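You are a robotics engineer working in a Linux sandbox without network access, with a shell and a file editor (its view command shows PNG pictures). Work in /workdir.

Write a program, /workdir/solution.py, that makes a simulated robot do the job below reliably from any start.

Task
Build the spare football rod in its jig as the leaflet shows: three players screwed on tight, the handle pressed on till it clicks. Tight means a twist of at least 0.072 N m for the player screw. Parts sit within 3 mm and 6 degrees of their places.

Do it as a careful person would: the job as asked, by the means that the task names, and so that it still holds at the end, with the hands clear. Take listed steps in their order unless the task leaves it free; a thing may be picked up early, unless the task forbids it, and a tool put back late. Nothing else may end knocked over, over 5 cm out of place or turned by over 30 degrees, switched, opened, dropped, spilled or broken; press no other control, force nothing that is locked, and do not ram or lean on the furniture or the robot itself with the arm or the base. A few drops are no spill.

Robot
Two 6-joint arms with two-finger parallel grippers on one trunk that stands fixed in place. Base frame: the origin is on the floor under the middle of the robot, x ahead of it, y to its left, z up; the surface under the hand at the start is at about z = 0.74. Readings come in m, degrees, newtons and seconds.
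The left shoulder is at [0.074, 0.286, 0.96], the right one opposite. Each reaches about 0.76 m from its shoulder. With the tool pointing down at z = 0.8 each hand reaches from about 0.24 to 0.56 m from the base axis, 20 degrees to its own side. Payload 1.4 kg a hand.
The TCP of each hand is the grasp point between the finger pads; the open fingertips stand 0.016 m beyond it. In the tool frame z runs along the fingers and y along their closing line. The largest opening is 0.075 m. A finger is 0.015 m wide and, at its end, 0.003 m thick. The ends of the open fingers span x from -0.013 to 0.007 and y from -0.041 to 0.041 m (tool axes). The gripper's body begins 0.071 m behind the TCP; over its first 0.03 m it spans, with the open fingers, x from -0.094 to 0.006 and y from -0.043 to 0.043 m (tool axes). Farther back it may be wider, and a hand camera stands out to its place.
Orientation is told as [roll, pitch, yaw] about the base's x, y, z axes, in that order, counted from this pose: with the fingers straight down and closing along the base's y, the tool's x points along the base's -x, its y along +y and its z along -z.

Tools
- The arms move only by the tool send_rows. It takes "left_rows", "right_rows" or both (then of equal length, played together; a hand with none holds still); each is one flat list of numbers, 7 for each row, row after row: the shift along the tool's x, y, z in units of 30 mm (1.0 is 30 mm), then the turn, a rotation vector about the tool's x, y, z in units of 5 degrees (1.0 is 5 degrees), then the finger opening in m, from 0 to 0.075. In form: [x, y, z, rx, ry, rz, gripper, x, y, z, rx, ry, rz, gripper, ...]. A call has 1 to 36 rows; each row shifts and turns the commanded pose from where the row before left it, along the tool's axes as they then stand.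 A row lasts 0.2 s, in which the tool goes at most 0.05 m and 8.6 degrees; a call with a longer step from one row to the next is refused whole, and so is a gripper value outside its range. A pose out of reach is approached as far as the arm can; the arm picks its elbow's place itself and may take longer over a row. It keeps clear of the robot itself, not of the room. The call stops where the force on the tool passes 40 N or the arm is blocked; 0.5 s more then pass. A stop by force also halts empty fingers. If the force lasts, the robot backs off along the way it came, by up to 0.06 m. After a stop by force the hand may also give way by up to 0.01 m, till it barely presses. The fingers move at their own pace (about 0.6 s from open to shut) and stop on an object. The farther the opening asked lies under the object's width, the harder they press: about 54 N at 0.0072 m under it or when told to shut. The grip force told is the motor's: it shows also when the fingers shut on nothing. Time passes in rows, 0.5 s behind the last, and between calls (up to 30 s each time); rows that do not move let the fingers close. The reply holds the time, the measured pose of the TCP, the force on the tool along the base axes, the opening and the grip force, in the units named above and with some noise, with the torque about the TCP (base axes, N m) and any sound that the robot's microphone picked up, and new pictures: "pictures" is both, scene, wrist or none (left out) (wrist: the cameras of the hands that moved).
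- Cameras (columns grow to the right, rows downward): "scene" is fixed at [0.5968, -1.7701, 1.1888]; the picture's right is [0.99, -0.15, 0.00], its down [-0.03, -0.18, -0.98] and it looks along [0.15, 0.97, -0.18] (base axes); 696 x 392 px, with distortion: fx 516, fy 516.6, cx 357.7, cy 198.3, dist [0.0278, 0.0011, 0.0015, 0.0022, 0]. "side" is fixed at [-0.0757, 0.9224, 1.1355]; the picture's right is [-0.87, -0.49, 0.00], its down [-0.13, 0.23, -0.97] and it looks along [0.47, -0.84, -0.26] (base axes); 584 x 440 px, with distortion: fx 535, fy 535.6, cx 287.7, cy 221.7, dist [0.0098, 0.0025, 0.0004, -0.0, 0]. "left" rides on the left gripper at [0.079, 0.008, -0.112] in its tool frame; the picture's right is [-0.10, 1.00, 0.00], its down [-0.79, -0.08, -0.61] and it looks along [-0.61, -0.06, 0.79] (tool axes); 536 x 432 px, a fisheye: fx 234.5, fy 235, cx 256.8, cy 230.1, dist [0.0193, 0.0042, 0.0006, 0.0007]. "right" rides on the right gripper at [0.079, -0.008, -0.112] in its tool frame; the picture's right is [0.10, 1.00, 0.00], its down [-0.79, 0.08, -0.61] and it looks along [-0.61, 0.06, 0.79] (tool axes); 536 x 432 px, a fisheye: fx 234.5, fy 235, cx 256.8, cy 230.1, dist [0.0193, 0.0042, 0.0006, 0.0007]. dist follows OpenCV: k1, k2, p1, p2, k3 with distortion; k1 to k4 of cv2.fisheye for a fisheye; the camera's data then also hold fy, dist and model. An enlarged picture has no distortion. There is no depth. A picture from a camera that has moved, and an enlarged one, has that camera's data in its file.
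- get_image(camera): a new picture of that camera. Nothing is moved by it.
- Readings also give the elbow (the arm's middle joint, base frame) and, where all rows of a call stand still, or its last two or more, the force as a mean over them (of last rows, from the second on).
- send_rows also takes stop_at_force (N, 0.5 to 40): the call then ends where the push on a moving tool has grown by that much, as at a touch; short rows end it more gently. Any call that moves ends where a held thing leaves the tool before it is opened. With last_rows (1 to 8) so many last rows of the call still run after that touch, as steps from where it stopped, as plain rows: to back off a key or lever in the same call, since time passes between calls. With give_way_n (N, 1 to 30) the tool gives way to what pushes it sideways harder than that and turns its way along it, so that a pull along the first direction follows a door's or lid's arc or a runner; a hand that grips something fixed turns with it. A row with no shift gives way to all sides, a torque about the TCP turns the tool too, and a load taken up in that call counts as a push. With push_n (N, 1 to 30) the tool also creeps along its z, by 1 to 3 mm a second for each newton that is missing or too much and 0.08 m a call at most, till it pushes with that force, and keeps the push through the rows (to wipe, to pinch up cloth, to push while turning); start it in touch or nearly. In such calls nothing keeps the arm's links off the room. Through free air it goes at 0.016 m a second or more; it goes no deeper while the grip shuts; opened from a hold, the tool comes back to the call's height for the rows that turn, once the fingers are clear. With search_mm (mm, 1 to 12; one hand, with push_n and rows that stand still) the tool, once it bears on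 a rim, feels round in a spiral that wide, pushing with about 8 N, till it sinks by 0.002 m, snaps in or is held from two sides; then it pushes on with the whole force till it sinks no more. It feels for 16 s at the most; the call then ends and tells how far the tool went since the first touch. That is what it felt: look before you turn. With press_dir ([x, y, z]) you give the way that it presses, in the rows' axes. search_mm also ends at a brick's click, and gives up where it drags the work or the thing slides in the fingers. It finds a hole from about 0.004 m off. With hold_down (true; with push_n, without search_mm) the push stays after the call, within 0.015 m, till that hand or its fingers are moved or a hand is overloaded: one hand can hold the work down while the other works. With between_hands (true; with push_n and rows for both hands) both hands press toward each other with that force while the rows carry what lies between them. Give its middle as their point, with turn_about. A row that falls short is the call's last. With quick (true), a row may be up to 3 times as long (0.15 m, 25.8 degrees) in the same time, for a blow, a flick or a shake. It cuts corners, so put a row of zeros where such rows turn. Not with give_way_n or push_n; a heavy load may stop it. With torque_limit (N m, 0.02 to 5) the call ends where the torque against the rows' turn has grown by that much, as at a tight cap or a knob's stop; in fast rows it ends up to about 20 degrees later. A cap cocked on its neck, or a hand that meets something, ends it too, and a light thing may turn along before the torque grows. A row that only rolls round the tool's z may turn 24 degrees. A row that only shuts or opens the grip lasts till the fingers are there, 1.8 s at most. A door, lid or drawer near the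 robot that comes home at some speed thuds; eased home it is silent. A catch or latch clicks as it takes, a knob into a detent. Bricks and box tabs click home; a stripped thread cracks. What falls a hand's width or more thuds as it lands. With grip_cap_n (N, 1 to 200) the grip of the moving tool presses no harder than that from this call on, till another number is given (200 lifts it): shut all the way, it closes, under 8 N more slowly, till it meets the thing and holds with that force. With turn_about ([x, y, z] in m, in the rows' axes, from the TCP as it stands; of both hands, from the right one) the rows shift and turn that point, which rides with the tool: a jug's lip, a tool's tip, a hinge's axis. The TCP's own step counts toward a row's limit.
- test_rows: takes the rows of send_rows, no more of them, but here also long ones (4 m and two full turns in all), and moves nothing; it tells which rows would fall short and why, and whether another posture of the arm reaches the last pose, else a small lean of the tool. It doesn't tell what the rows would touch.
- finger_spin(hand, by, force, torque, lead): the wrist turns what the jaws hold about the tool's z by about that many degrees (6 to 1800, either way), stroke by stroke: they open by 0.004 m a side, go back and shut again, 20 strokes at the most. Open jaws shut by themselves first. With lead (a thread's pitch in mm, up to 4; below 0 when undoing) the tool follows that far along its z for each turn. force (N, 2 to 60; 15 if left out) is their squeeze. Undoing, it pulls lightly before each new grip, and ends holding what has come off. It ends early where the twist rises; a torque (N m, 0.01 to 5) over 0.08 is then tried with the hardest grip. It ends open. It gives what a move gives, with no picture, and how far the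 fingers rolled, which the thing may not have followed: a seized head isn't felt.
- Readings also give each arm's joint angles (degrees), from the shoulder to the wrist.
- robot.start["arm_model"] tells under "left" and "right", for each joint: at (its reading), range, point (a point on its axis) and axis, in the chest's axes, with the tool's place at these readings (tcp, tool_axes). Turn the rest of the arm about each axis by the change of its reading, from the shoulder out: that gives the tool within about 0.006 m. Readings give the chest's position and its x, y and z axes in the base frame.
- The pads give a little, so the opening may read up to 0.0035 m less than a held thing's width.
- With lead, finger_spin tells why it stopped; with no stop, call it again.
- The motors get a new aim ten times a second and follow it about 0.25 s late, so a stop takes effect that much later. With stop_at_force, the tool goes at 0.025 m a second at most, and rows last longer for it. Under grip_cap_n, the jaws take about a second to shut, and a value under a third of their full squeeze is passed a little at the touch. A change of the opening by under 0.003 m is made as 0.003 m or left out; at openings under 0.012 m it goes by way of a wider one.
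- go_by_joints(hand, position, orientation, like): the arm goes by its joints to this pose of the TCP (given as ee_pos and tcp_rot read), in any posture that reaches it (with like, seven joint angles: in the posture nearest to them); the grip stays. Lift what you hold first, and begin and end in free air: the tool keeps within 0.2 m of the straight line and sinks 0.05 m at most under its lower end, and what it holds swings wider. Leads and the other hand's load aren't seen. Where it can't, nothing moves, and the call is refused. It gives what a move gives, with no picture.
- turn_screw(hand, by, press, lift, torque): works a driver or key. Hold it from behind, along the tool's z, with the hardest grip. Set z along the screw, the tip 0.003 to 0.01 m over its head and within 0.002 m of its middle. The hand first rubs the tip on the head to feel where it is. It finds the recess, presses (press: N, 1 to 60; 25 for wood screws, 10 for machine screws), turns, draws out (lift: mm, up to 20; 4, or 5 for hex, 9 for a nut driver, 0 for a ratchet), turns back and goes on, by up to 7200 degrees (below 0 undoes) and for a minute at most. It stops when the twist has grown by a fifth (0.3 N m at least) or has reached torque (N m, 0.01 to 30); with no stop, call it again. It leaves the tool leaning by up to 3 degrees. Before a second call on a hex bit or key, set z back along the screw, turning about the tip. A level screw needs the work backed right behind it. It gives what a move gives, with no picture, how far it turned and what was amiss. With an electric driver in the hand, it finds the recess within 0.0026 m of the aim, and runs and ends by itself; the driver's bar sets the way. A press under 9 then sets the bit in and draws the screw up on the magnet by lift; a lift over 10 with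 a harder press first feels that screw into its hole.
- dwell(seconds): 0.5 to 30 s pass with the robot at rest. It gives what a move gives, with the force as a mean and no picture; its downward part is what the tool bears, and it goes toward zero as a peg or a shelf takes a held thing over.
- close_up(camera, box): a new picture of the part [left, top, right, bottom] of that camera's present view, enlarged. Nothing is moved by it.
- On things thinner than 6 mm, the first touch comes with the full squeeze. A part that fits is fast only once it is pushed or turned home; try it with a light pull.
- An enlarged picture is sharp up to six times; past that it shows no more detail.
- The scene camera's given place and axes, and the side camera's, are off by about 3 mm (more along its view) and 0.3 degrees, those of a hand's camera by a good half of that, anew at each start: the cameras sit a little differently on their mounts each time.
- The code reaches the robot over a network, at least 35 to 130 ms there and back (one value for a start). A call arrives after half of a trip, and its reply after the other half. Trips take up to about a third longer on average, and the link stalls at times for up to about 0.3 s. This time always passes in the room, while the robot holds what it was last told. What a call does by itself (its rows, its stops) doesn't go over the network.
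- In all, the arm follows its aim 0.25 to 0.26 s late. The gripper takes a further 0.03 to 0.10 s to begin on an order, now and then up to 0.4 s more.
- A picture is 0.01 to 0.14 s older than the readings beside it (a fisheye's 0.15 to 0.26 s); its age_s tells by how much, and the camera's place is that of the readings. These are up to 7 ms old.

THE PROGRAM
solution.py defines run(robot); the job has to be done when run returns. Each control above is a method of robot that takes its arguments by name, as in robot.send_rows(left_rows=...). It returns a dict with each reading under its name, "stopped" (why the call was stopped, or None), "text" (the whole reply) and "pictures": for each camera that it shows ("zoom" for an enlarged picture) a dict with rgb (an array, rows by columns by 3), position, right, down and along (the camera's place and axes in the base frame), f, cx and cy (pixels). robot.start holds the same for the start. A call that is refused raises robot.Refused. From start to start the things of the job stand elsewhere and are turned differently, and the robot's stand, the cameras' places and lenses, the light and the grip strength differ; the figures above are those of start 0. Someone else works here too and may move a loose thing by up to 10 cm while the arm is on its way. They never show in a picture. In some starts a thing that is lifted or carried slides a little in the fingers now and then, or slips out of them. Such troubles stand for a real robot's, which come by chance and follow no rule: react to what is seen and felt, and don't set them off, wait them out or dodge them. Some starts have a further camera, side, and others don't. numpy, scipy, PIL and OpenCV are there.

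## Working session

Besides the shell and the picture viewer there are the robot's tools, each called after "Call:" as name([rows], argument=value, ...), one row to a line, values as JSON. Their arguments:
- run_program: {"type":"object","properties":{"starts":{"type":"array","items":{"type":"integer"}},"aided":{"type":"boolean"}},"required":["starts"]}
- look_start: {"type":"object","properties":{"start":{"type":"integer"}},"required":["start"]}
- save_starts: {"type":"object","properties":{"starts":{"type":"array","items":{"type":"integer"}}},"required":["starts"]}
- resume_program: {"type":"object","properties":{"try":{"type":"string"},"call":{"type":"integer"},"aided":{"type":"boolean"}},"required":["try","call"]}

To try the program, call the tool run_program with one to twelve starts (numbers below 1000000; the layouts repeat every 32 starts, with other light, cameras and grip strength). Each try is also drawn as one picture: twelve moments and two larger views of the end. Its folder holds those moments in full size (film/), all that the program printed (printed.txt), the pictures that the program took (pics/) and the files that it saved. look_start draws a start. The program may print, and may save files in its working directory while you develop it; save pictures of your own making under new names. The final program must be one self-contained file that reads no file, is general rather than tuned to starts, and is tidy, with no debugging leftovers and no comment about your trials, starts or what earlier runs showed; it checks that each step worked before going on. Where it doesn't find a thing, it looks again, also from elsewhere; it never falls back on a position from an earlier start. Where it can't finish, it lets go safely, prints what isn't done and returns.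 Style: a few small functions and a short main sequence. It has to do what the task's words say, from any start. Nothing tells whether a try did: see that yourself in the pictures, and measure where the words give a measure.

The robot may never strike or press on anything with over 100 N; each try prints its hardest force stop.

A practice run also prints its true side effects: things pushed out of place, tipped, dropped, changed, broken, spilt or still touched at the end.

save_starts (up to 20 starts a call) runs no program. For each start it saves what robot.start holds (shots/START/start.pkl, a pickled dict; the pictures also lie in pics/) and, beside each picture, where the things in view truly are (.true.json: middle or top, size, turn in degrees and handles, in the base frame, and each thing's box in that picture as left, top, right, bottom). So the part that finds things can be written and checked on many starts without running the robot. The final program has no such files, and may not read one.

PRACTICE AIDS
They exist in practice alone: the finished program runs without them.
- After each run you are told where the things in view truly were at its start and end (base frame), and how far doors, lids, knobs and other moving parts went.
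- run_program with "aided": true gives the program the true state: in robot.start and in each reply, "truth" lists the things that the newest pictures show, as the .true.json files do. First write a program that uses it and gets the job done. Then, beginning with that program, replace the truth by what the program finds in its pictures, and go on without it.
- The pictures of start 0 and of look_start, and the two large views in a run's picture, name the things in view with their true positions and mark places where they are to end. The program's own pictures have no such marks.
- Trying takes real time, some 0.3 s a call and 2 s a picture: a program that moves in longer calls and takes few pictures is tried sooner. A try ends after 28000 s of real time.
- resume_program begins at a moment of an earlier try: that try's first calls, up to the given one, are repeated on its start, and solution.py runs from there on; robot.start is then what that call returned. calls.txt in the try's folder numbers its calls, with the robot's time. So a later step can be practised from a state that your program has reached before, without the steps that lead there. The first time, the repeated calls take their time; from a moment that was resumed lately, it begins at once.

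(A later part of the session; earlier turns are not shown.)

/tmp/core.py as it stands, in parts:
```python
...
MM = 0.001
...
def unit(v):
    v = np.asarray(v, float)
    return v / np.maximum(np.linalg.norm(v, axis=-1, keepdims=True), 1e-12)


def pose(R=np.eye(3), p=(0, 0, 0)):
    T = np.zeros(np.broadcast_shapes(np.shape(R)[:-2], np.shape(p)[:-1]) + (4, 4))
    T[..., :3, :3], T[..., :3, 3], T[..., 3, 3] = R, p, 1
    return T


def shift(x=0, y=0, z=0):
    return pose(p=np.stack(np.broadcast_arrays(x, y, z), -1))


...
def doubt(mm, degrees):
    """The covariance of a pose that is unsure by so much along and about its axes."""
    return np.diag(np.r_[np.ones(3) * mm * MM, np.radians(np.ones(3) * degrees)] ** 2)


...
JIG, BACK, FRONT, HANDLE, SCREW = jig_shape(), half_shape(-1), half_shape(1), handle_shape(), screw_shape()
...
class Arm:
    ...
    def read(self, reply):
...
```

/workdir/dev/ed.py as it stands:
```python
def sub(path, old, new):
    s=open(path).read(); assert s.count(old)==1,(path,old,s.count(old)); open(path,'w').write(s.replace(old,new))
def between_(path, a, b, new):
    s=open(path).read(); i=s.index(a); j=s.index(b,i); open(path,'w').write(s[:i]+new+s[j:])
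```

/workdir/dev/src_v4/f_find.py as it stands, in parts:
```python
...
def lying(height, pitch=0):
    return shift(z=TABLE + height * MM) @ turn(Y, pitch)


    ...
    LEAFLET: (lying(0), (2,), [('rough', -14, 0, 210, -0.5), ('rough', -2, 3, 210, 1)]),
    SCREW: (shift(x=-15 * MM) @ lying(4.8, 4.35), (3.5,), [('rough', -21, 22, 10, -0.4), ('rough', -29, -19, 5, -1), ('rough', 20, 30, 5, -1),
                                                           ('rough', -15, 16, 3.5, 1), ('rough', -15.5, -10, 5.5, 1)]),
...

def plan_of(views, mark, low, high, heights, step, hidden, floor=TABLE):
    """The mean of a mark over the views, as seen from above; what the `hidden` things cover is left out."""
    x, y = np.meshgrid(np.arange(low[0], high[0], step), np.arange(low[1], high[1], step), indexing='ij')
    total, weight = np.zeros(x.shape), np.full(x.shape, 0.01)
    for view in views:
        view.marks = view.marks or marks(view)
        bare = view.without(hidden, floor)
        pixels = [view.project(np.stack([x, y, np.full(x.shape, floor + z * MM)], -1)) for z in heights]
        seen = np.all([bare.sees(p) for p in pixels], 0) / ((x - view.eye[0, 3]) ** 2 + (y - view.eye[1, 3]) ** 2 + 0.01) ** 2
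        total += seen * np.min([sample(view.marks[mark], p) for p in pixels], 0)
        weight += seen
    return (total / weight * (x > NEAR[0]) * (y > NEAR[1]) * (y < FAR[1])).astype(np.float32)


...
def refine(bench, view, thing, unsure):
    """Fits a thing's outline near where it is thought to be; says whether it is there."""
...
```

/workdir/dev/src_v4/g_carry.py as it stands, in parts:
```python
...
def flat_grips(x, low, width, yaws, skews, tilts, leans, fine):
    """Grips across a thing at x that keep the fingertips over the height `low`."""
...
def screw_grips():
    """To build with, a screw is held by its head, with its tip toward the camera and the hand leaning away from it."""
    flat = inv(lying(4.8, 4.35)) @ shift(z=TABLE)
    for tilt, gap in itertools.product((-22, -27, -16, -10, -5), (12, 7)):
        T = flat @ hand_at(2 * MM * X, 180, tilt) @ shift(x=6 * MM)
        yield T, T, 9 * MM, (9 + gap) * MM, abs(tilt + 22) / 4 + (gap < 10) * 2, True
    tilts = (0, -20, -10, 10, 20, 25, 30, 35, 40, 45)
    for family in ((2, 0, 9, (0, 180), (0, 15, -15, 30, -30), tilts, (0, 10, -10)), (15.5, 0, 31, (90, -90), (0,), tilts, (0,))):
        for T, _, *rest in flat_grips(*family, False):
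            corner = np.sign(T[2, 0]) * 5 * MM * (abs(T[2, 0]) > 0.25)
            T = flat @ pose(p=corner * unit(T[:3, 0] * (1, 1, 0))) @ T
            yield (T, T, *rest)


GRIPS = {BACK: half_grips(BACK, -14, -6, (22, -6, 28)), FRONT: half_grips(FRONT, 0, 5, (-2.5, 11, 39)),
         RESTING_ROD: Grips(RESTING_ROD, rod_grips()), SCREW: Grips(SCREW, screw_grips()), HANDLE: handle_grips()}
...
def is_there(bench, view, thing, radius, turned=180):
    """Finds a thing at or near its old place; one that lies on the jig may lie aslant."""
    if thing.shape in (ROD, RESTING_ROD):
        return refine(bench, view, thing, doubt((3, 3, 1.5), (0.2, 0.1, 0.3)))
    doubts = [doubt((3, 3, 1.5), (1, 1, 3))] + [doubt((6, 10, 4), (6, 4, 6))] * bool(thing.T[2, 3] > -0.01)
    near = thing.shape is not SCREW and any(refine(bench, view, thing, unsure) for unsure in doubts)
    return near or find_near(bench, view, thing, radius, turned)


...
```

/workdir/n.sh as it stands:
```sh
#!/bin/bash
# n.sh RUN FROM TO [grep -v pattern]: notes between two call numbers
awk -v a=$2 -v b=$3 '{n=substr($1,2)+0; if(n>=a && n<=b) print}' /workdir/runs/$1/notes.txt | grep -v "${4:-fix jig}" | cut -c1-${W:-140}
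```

```bash
cd /workdir; g(){ n=$(grep "TROUBLE" runs/038_start$1/notes.txt | sed -n $2p | tr -d '[]' | cut -d' ' -f1); echo "== start $1 at $n"; W=${5:-165} ./n.sh 038_start$1 $((n-$3)) $((n+$4)) "block|fix jig|^\S+    "; }; g 7 1 12 6; g 7 2 22 8; g 11 1 22 8; g 36 1 10 6
```

```text
== start 7 at 102
[90] v29 near screw 0.83 (1.4 -310.1 -39.2 | -0.0 4.3 76.0) moved [ 0.4  2.1  0.   0.3 -0.  -4. ]
[93] v30 near screw 0.71 (168.0 -249.0 -39.2 | 0.0 4.4 180.0) moved [ 4.1 -1.8  0.3 -0.3 -0.   4. ]
[93] STEP 2 the left back half clock 147.1 164.2
[93]    jig (0.0 0.0 0.0 | 0.0 0.0 0.0)
[93]    back (-164.5 372.0 -30.0 | 0.0 0.0 88.0)
[93]    back (-112.0 90.0 -30.0 | 0.0 0.0 72.0)
[93]    front (-127.0 -190.5 -44.0 | 0.0 0.0 80.0)
[93]    front (-136.0 -55.5 -44.0 | 0.0 0.0 80.0)
[93]    front (-122.5 -549.0 -44.0 | 0.0 0.0 -64.0)
[93]    back (155.0 -42.0 -30.0 | 0.0 0.0 -96.0)
[93]    handle (98.0 -351.0 -28.5 | 0.0 0.0 108.0)
[93]    driver (-68.5 327.0 -29.0 | 0.0 0.0 21.0)
[93]    rrod (107.0 79.5 -22.0 | 0.0 0.0 90.5)
[93]    leaflet (215.0 -88.0 -44.0 | 0.0 0.0 -5.0)
[93]    tblock (55.9 -485.2 26.2 | -0.1 0.1 0.0)
[93]    sblock (-62.1 -331.9 -23.8 | 0.0 -0.0 -0.5)
[93]    screw (-207.5 -331.0 -39.2 | 0.0 4.4 0.0)
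[93]    screw (1.4 -310.1 -39.2 | -0.0 4.3 76.0)
[93]    screw (168.0 -249.0 -39.2 | 0.0 4.4 180.0)
[98] v31 refine back 0.91 (-165.7 372.5 -30.0 | 0.0 -0.1 90.4) moved [ 0.5  1.2  0.   0.  -0.1  2.4]
[98] PLAN 0.0 left back (-165.7 372.5 -30.0 | 0.0 -0.1 90.4) grip (-18.4 0.0 10.5 | 0.0 -5.0 0.0) 0.046 to (0.0 190.0 0.0 | 0.0 0.0 0.0) True
[102] v32 refine back 0.08 (-167.8 372.4 -29.2 | -0.3 -1.4 90.6) moved [-0.1  2.1  0.7 -0.3 -1.2  0.2]
[102] v32 near back 0.00 (-158.2 361.9 -30.0 | 0.0 0.0 90.4) moved [-10.6  -7.4   0.   -0.    0.1  -0. ]
[102] TROUBLE the left back half it is not where it was
[105] STEP 102 the left back half clock 186.3 172.8
[108] v33 refine back 0.08 (-169.5 371.7 -29.2 | 0.1 0.2 90.0) moved [-0.8  3.8  0.8  0.1  0.3 -0.4]
[108] v33 near back 0.01 (-185.7 352.4 -30.0 | 0.0 0.0 54.4) moved [-20.   20.1   0.   -0.1   0.1 -36. ]
== start 7 at 622
[600] v130 refine screw 0.72 (-1.1 -189.9 24.7 | -2.7 88.2 177.3) moved [ 0.3  0.1 -0.4 -0.  -2.  -0.2]
[600] hold 25.1 (-4.8 -0.0 11.7 | 178.9 -64.9 1.1)
[604] v131 fix jig 0.99 (1.2 0.3 1.9 | 0.1 -0.1 -0.2) moved [ 1.2  0.3  1.9  0.1 -0.1 -0.2]
[604] v131 refine front 0.79 (-0.5 -190.0 0.0 | 0.1 0.1 -0.3) moved [-0.5 -0.   0.   0.1  0.1 -0.3]
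[604] v131 refine screw 0.82 (-0.5 -189.7 22.6 | 110.0 89.7 109.6) moved [-0.4  0.3 -0.5  0.3  0.1  0.2]
[604] END gap 0.0045590797367823215
[604] STEP 12 setting the middle screw clock 779.0 871.9
[607] v132 near screw 0.76 (168.0 -247.0 -39.2 | 0.0 4.4 180.0) moved [ 0. -2.  0.  0.  0.  0.]
[607] PLAN 24.4 right screw (168.0 -247.0 -39.2 | 0.0 4.4 180.0) grip (5.3 4.1 14.4 | 13.6 -35.0 -173.7) 0.0323 to (-165.0 -35.0 -39.2 | 0.0 4.3 -90.0) False
[611] v133 near screw 0.45 (169.5 -247.5 -39.2 | 0.0 4.4 180.0) moved [-1.5  0.5 -0.1  0.   0.   0. ]
[618] v134 near screw 0.49 (171.0 -248.5 -39.2 | 0.0 4.3 176.0) moved [-1.5  1.  -0.1  0.3  0.  -4. ]
[621] grip off [-0.8 -0.6 -0.7  0.1 -0.3 -0.1] q [21. 72. 48. 16.  2. 11.]
[622] width 0.0
[622] TROUBLE setting the middle screw the fingers did not shut on it
[625] STEP 112 setting the middle screw clock 779.0 895.4
[628] v135 near screw 0.71 (138.9 -236.8 -39.2 | 0.0 4.3 36.0) moved [  32.8   -9.5    1.5   10.6   -0.  -139.6]
[628] PLAN 22.2 right screw (138.9 -236.8 -39.2 | 0.0 4.3 36.0) grip (-4.9 -1.6 10.4 | -1.7 -49.2 16.3) 0.0302 to (-147.5 -93.0 -39.2 | 0.0 4.3 60.0) False
== start 11 at 576
[554] sway 0 [  0.1   0.  -11.8   0.3   0.    0.1]
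[555] deep [  0.2   0.2 -18.2   0.3   0.1   0.2]
[556] v117 refine screw 0.74 (-2.6 -191.0 31.4 | -142.7 83.7 37.4) moved [-2.1  0.7 -0.4  0.   5.1 -3.5]
[556] hold 32.7 (-6.0 -0.8 8.2 | 175.3 -57.1 5.7)
[560] v118 fix jig 0.91 (0.4 -0.3 1.9 | 0.1 0.1 -0.1) moved [ 0.4 -0.3  1.9  0.1  0.1 -0.1]
[560] v118 refine front 0.87 (0.1 -189.1 0.2 | 0.1 -0.0 0.7) moved [ 0.1  0.9  0.2  0.1 -0.   0.7]
[560] v118 refine screw 0.87 (0.1 -189.6 22.5 | -125.3 89.9 -124.6) moved [-0.3  0.4  0.1 -0.7  0.1 -0.1]
[560] END gap 0.0043321692677671265
[560] STEP 12 setting the middle screw clock 772.8 866.7
[563] v119 near screw 0.79 (103.4 -245.9 -39.2 | 0.0 4.3 -172.0) moved [ 1.2 -2.2  0.1  0.   0.   0. ]
[563] PLAN 15.1 right screw (103.4 -245.9 -39.2 | 0.0 4.3 -172.0) grip (5.3 -0.0 12.2 | 0.0 -30.7 180.0) 0.025 to (-140.0 55.0 -39.2 | 0.0 4.3 -90.0) False
[567] v120 near screw 0.65 (107.4 -246.4 -39.2 | 0.0 4.3 -172.0) moved [-3.9  1.1 -0.3  0.   0.   0. ]
[575] grip off [-0.7 -0.7  0.6 -0.5 -0.3  0.1] q [14. 64. 61. 16. -4.  8.]
[576] width 0.0
[576] TROUBLE setting the middle screw the fingers did not shut on it
[579] STEP 112 setting the middle screw clock 772.8 890.7
[582] v122 near screw 0.61 (84.6 -277.3 -39.2 | 0.0 4.3 144.0) moved [ 26.7  27.4   2.1   3.3   0.  -43.9]
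[582] PLAN 14.8 right screw (84.6 -277.3 -39.2 | 0.0 4.3 144.0) grip (14.5 3.0 13.2 | 5.0 -29.9 -92.5) 0.047 to (-147.5 -93.0 -39.2 | 0.0 4.3 60.0) False
== start 36 at 138
[131] v39 fix jig 0.98 (0.2 -0.0 0.8 | -0.0 -0.0 -0.1) moved [ 0.2 -0.   0.8 -0.  -0.  -0.1]
[131] v39 refine back 0.87 (1.0 189.6 -1.6 | 0.4 -0.6 -0.2) moved [ 1.  -0.4 -1.6  0.4 -0.6 -0.2]
[131] END [ 1.  -0.4 -1.6  0.4 -0.6 -0.2] astray 1.0
[131] STEP 3 the right back half clock 226.4 181.2
[134] v40 fix jig 1.00 (-0.4 2.0 0.2 | 0.1 -0.2 0.1) moved [-0.4  2.   0.2  0.1 -0.2  0.1]
[134] v40 refine back 0.98 (-168.3 382.0 -29.2 | 0.1 -0.1 107.8) moved [-1.8  1.3  0.8  0.1 -0.1  3.8]
[134] PLAN 3.5 left back (-168.3 382.0 -29.2 | 0.1 -0.1 107.8) grip (-27.3 0.0 10.1 | 0.0 -40.0 0.0) 0.046 to (0.0 -190.0 0.0 | 0.0 0.0 0.0) True
[138] v41 refine back 0.17 (-171.0 381.7 -30.7 | -0.2 0.1 109.2) moved [ 0.6  2.6 -1.5 -0.3  0.2  1.4]
[138] v41 near back -0.00 (-157.7 392.5 -30.0 | 0.0 0.0 131.8) moved [  6.8 -13.3  -0.8  -0.1   0.1  24. ]
[138] TROUBLE the right back half it is not where it was
[141] STEP 103 the right back half clock 240.9 181.2
[144] v42 fix jig 0.98 (0.2 0.2 -0.1 | 0.1 0.0 0.2) moved [ 0.2  0.2 -0.1  0.1  0.   0.2]
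[144] v42 refine back 0.96 (-188.7 225.0 -30.3 | 0.1 0.0 110.4) moved [ 0.1  0.2 -0.3  0.1  0.  -1.6]
[144] PLAN 9.3 left back (-188.7 225.0 -30.3 | 0.1 0.0 110.4) grip (-15.6 -0.0 10.5 | 0.0 -5.0 180.0) 0.046 to (-165.0 40.0 -30.0 | 0.0 0.0 120.0) False
```

```bash
cd /workdir; python3 - <<'EOF'
exec(open('/workdir/dev/ed.py').read())
between_('src/f_find.py', "    SCREW: (shift(x=-15 * MM)", "}\n\n\ndef plan_of", '''    SCREW: (shift(x=-15 * MM) @ lying(4.8, 4.35), (3.5,), [('rough', *patch) for patch in (
        (-21, 22, 11, -0.8), (-21, 22, 8, -0.5), (-21, 22, 6.5, -0.3), (-18, 19, 5, 0), (-29, -19, 5, -1), (20, 30, 5, -1),
        (-15, 16, 3.5, 1), (-15.5, -10, 5.5, 1))]),
''')
between_('src/g_carry.py', "    for family in ((2, 0, 9,", "GRIPS = {", '''    for x, width, yaws, skews, leans in ((5, 9, (0, 180), (0, 15, -15, 30, -30), (0, 10, -10)), (15.5, 31, (90, -90), (0,), (0,))):
        for T, _, *rest in flat_grips(x, 0, width, yaws, skews, tilts, leans, False):
            T = flat @ pose(p=(1.6 + 9.7 * T[2, 0]) * MM * unit(T[:3, 0] * (1, 1, 0))) @ T
            yield (T, T, *rest)


''')
sub('src/g_carry.py', "return refine(bench, view, thing, doubt((3, 3, 1.5), (0.2, 0.1, 0.3)))", "return refine(bench, view, thing, doubt((2, 2, 0.5), (0.2, 0.1, 0.2)))")
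EOF
g(){ n=$(grep "TROUBLE" runs/038_start$1/notes.txt | sed -n $2p | tr -d '[]' | cut -d' ' -f1); echo "== start $1 at $n"; W=${5:-165} ./n.sh 038_start$1 $((n-$3)) $((n+$4)) "block|fix jig|^\S+    "; }; g 32 1 14 10; g 32 3 6 1; g 33 1 10 1;  g 33 2 10 1
```

```text
== start 32 at 578
[564] v118 fix jig 0.89 (0.6 -0.4 1.0 | 0.2 0.1 -0.2) moved [ 0.6 -0.4  1.   0.2  0.1 -0.2]
[568] swing [ 9.2 -1.4  3.9] [3. 0. 0.] 40.24093387233367 [5.8, 1.7, -1.8]
[569] swing [ 7.5 -0.8  3.9] [7.  0.  2.7] 36.81554715404149 [4.2, 0.7, -1.7]
[570] swing [ 5.7 -0.8  4. ] [11.   0.   5.5] 33.42791295328395 [3.4, -0.2, -0.2]
[571] swing [ 3.2 -0.6  4.4] [15.   0.   8.2] 28.95305710721443 [7.0, 1.6, -1.0]
[572] swing [ 1.1 -0.1  3.5] [19.   0.  11.3] 24.51497791415637 [4.0, -1.4, 1.7]
[573] swing [0.6 0.3 3.5] [23.   0.  13.8] 23.752454041008217 [5.9, 1.9, -0.3]
[574] swing [-3.3  0.6  1.7] [27.   0.  16.2] 14.734851321581681 [7.8, 3.5, -0.8]
[578] swung 14.734851321581681 (-6.3 0.0 9.4 | -180.0 -75.3 -0.0)
[578] TROUBLE setting the middle screw no clear way was found
[587] STEP 112 setting the middle screw clock 781.6 904.7
== start 32 at 661
[655] swing [ 5.4 -0.8  2.9] [19.   0.  14.7] 33.82797388571995 [6.1, 0.1, 1.9]
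[656] swing [ 1.6 -0.4  2.7] [23.   0.  16.7] 25.454215092703627 [9.0, 2.7, -1.2]
[657] swing [-0.6 -0.   0.6] [27.   0.  18.6] 18.906578113372195 [3.1, -2.3, 2.6]
[661] swung 18.9065781133722 (-5.5 0.0 9.6 | -180.0 -71.1 -0.0)
[661] TROUBLE setting the middle screw no clear way was found
== start 33 at 540
[530] swing [10.6 -3.9  3. ] [3. 0. 0.] 43.50694667104385 [7.1, 2.6, -1.3]
[531] swing [ 9.5 -3.5  2.6] [7.  0.  2.1] 41.4556443502439 [7.7, 2.5, -3.2]
[532] swing [ 7.8 -3.3  3.6] [11.   0.   3.9] 38.06187479526164 [7.4, 2.0, -2.4]
[533] swing [ 5.2 -3.1  4.3] [15.   0.   6.4] 33.10595233665698 [5.4, 0.9, -1.2]
[534] swing [ 3.6 -2.7  4.5] [19.   0.   9.4] 30.271490311141314 [4.7, 0.3, -0.4]
[535] swing [ 0.8 -2.3  4.1] [23.   0.  12.6] 24.515133586351467 [6.5, 0.5, -0.8]
[536] swing [-4.  -2.1  3.3] [27.   0.  15.4] 15.285585797413404 [5.1, 0.7, -1.2]
[540] swung 15.285585797413408 (-4.9 0.0 9.7 | -180.0 -74.7 -0.0)
[540] TROUBLE setting the right screw no clear way was found
== start 33 at 624
[617] swung 13.362124593311826 (-5.2 0.0 9.5 | -180.0 -76.6 -0.0)
[620] v124 refine screw 0.86 (2.1 -189.5 55.8 | -179.8 86.9 -59.4) moved [ 4.2 -0.2 -0.2  0.   2.9  0.1]
[620] hold 10.4 (-4.4 0.2 13.6 | -179.5 -79.6 -0.5)
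[620] v124 fix jig 0.95 (-1.2 -3.4 -1.4 | -0.6 0.5 0.0) moved [-1.2 -3.4 -1.4 -0.6  0.5  0. ]
[620] v124 refine front 0.81 (0.1 -190.1 -0.5 | 0.2 0.2 -0.2) moved [ 0.1 -0.1 -0.5  0.2  0.2 -0.2]
[620] tip [ 3.6  2.2 10.7]
[621] peck 0 [-1.   1.2  1.3  0.5  0.2 -0.3] miss [-0.6  0.7 -1. ]
[622] v125 refine screw 0.91 (-0.8 -189.1 45.7 | 16.5 89.3 136.2) moved [ 0.   0.   0.1 -0.  -0.2  0.3]
[622] hold 10.6 (-4.4 0.2 13.6 | -177.9 -79.4 -2.2)
[622] v125 fix jig 0.93 (2.7 -0.3 1.4 | -0.2 -0.1 0.1) moved [ 2.7 -0.3  1.4 -0.2 -0.1  0.1]
[622] v125 refine front 0.79 (0.7 -189.8 0.2 | 0.1 0.3 -0.2) moved [ 0.7  0.2  0.2  0.1  0.3 -0.2]
[622] tip [-4.5  1.5 -1. ]
[623] peck 1 [-0.9  0.7 -2.   0.8 -0.1 -0. ] miss [-1.  1.  1.]
[624] v126 refine screw 0.91 (-0.1 -189.6 43.3 | -62.9 89.2 57.1) moved [-0.1 -0.1 -0.1 -0.   0.3 -0.2]
[624] hold 10.3 (-4.5 0.4 13.5 | -178.9 -79.7 -1.1)
[624] v126 fix jig 0.99 (0.9 0.1 -0.4 | -0.1 0.1 -0.1) moved [ 0.9  0.1 -0.4 -0.1  0.1 -0.1]
[624] v126 refine front 0.79 (0.3 -190.1 -0.4 | 0.1 0.2 -0.3) moved [ 0.3 -0.1 -0.4  0.1  0.2 -0.3]
[624] tip [-1.   1.6  0. ]
[624] TROUBLE setting the right screw a pose is out of reach
```

```bash
cd /workdir && ls && wc -l src/*.py
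```

```text
build.sh
dev
mkstate.py
mont.py
n.sh
pics
runs
shots
show.py
solution.py
src
start0
  162 src/a_geometry.py
  205 src/b_vision.py
  166 src/c_shapes.py
  248 src/d_arm.py
  132 src/e_bench.py
  243 src/f_find.py
  334 src/g_carry.py
  381 src/h_build.py
   54 src/i_main.py
 1925 total
```

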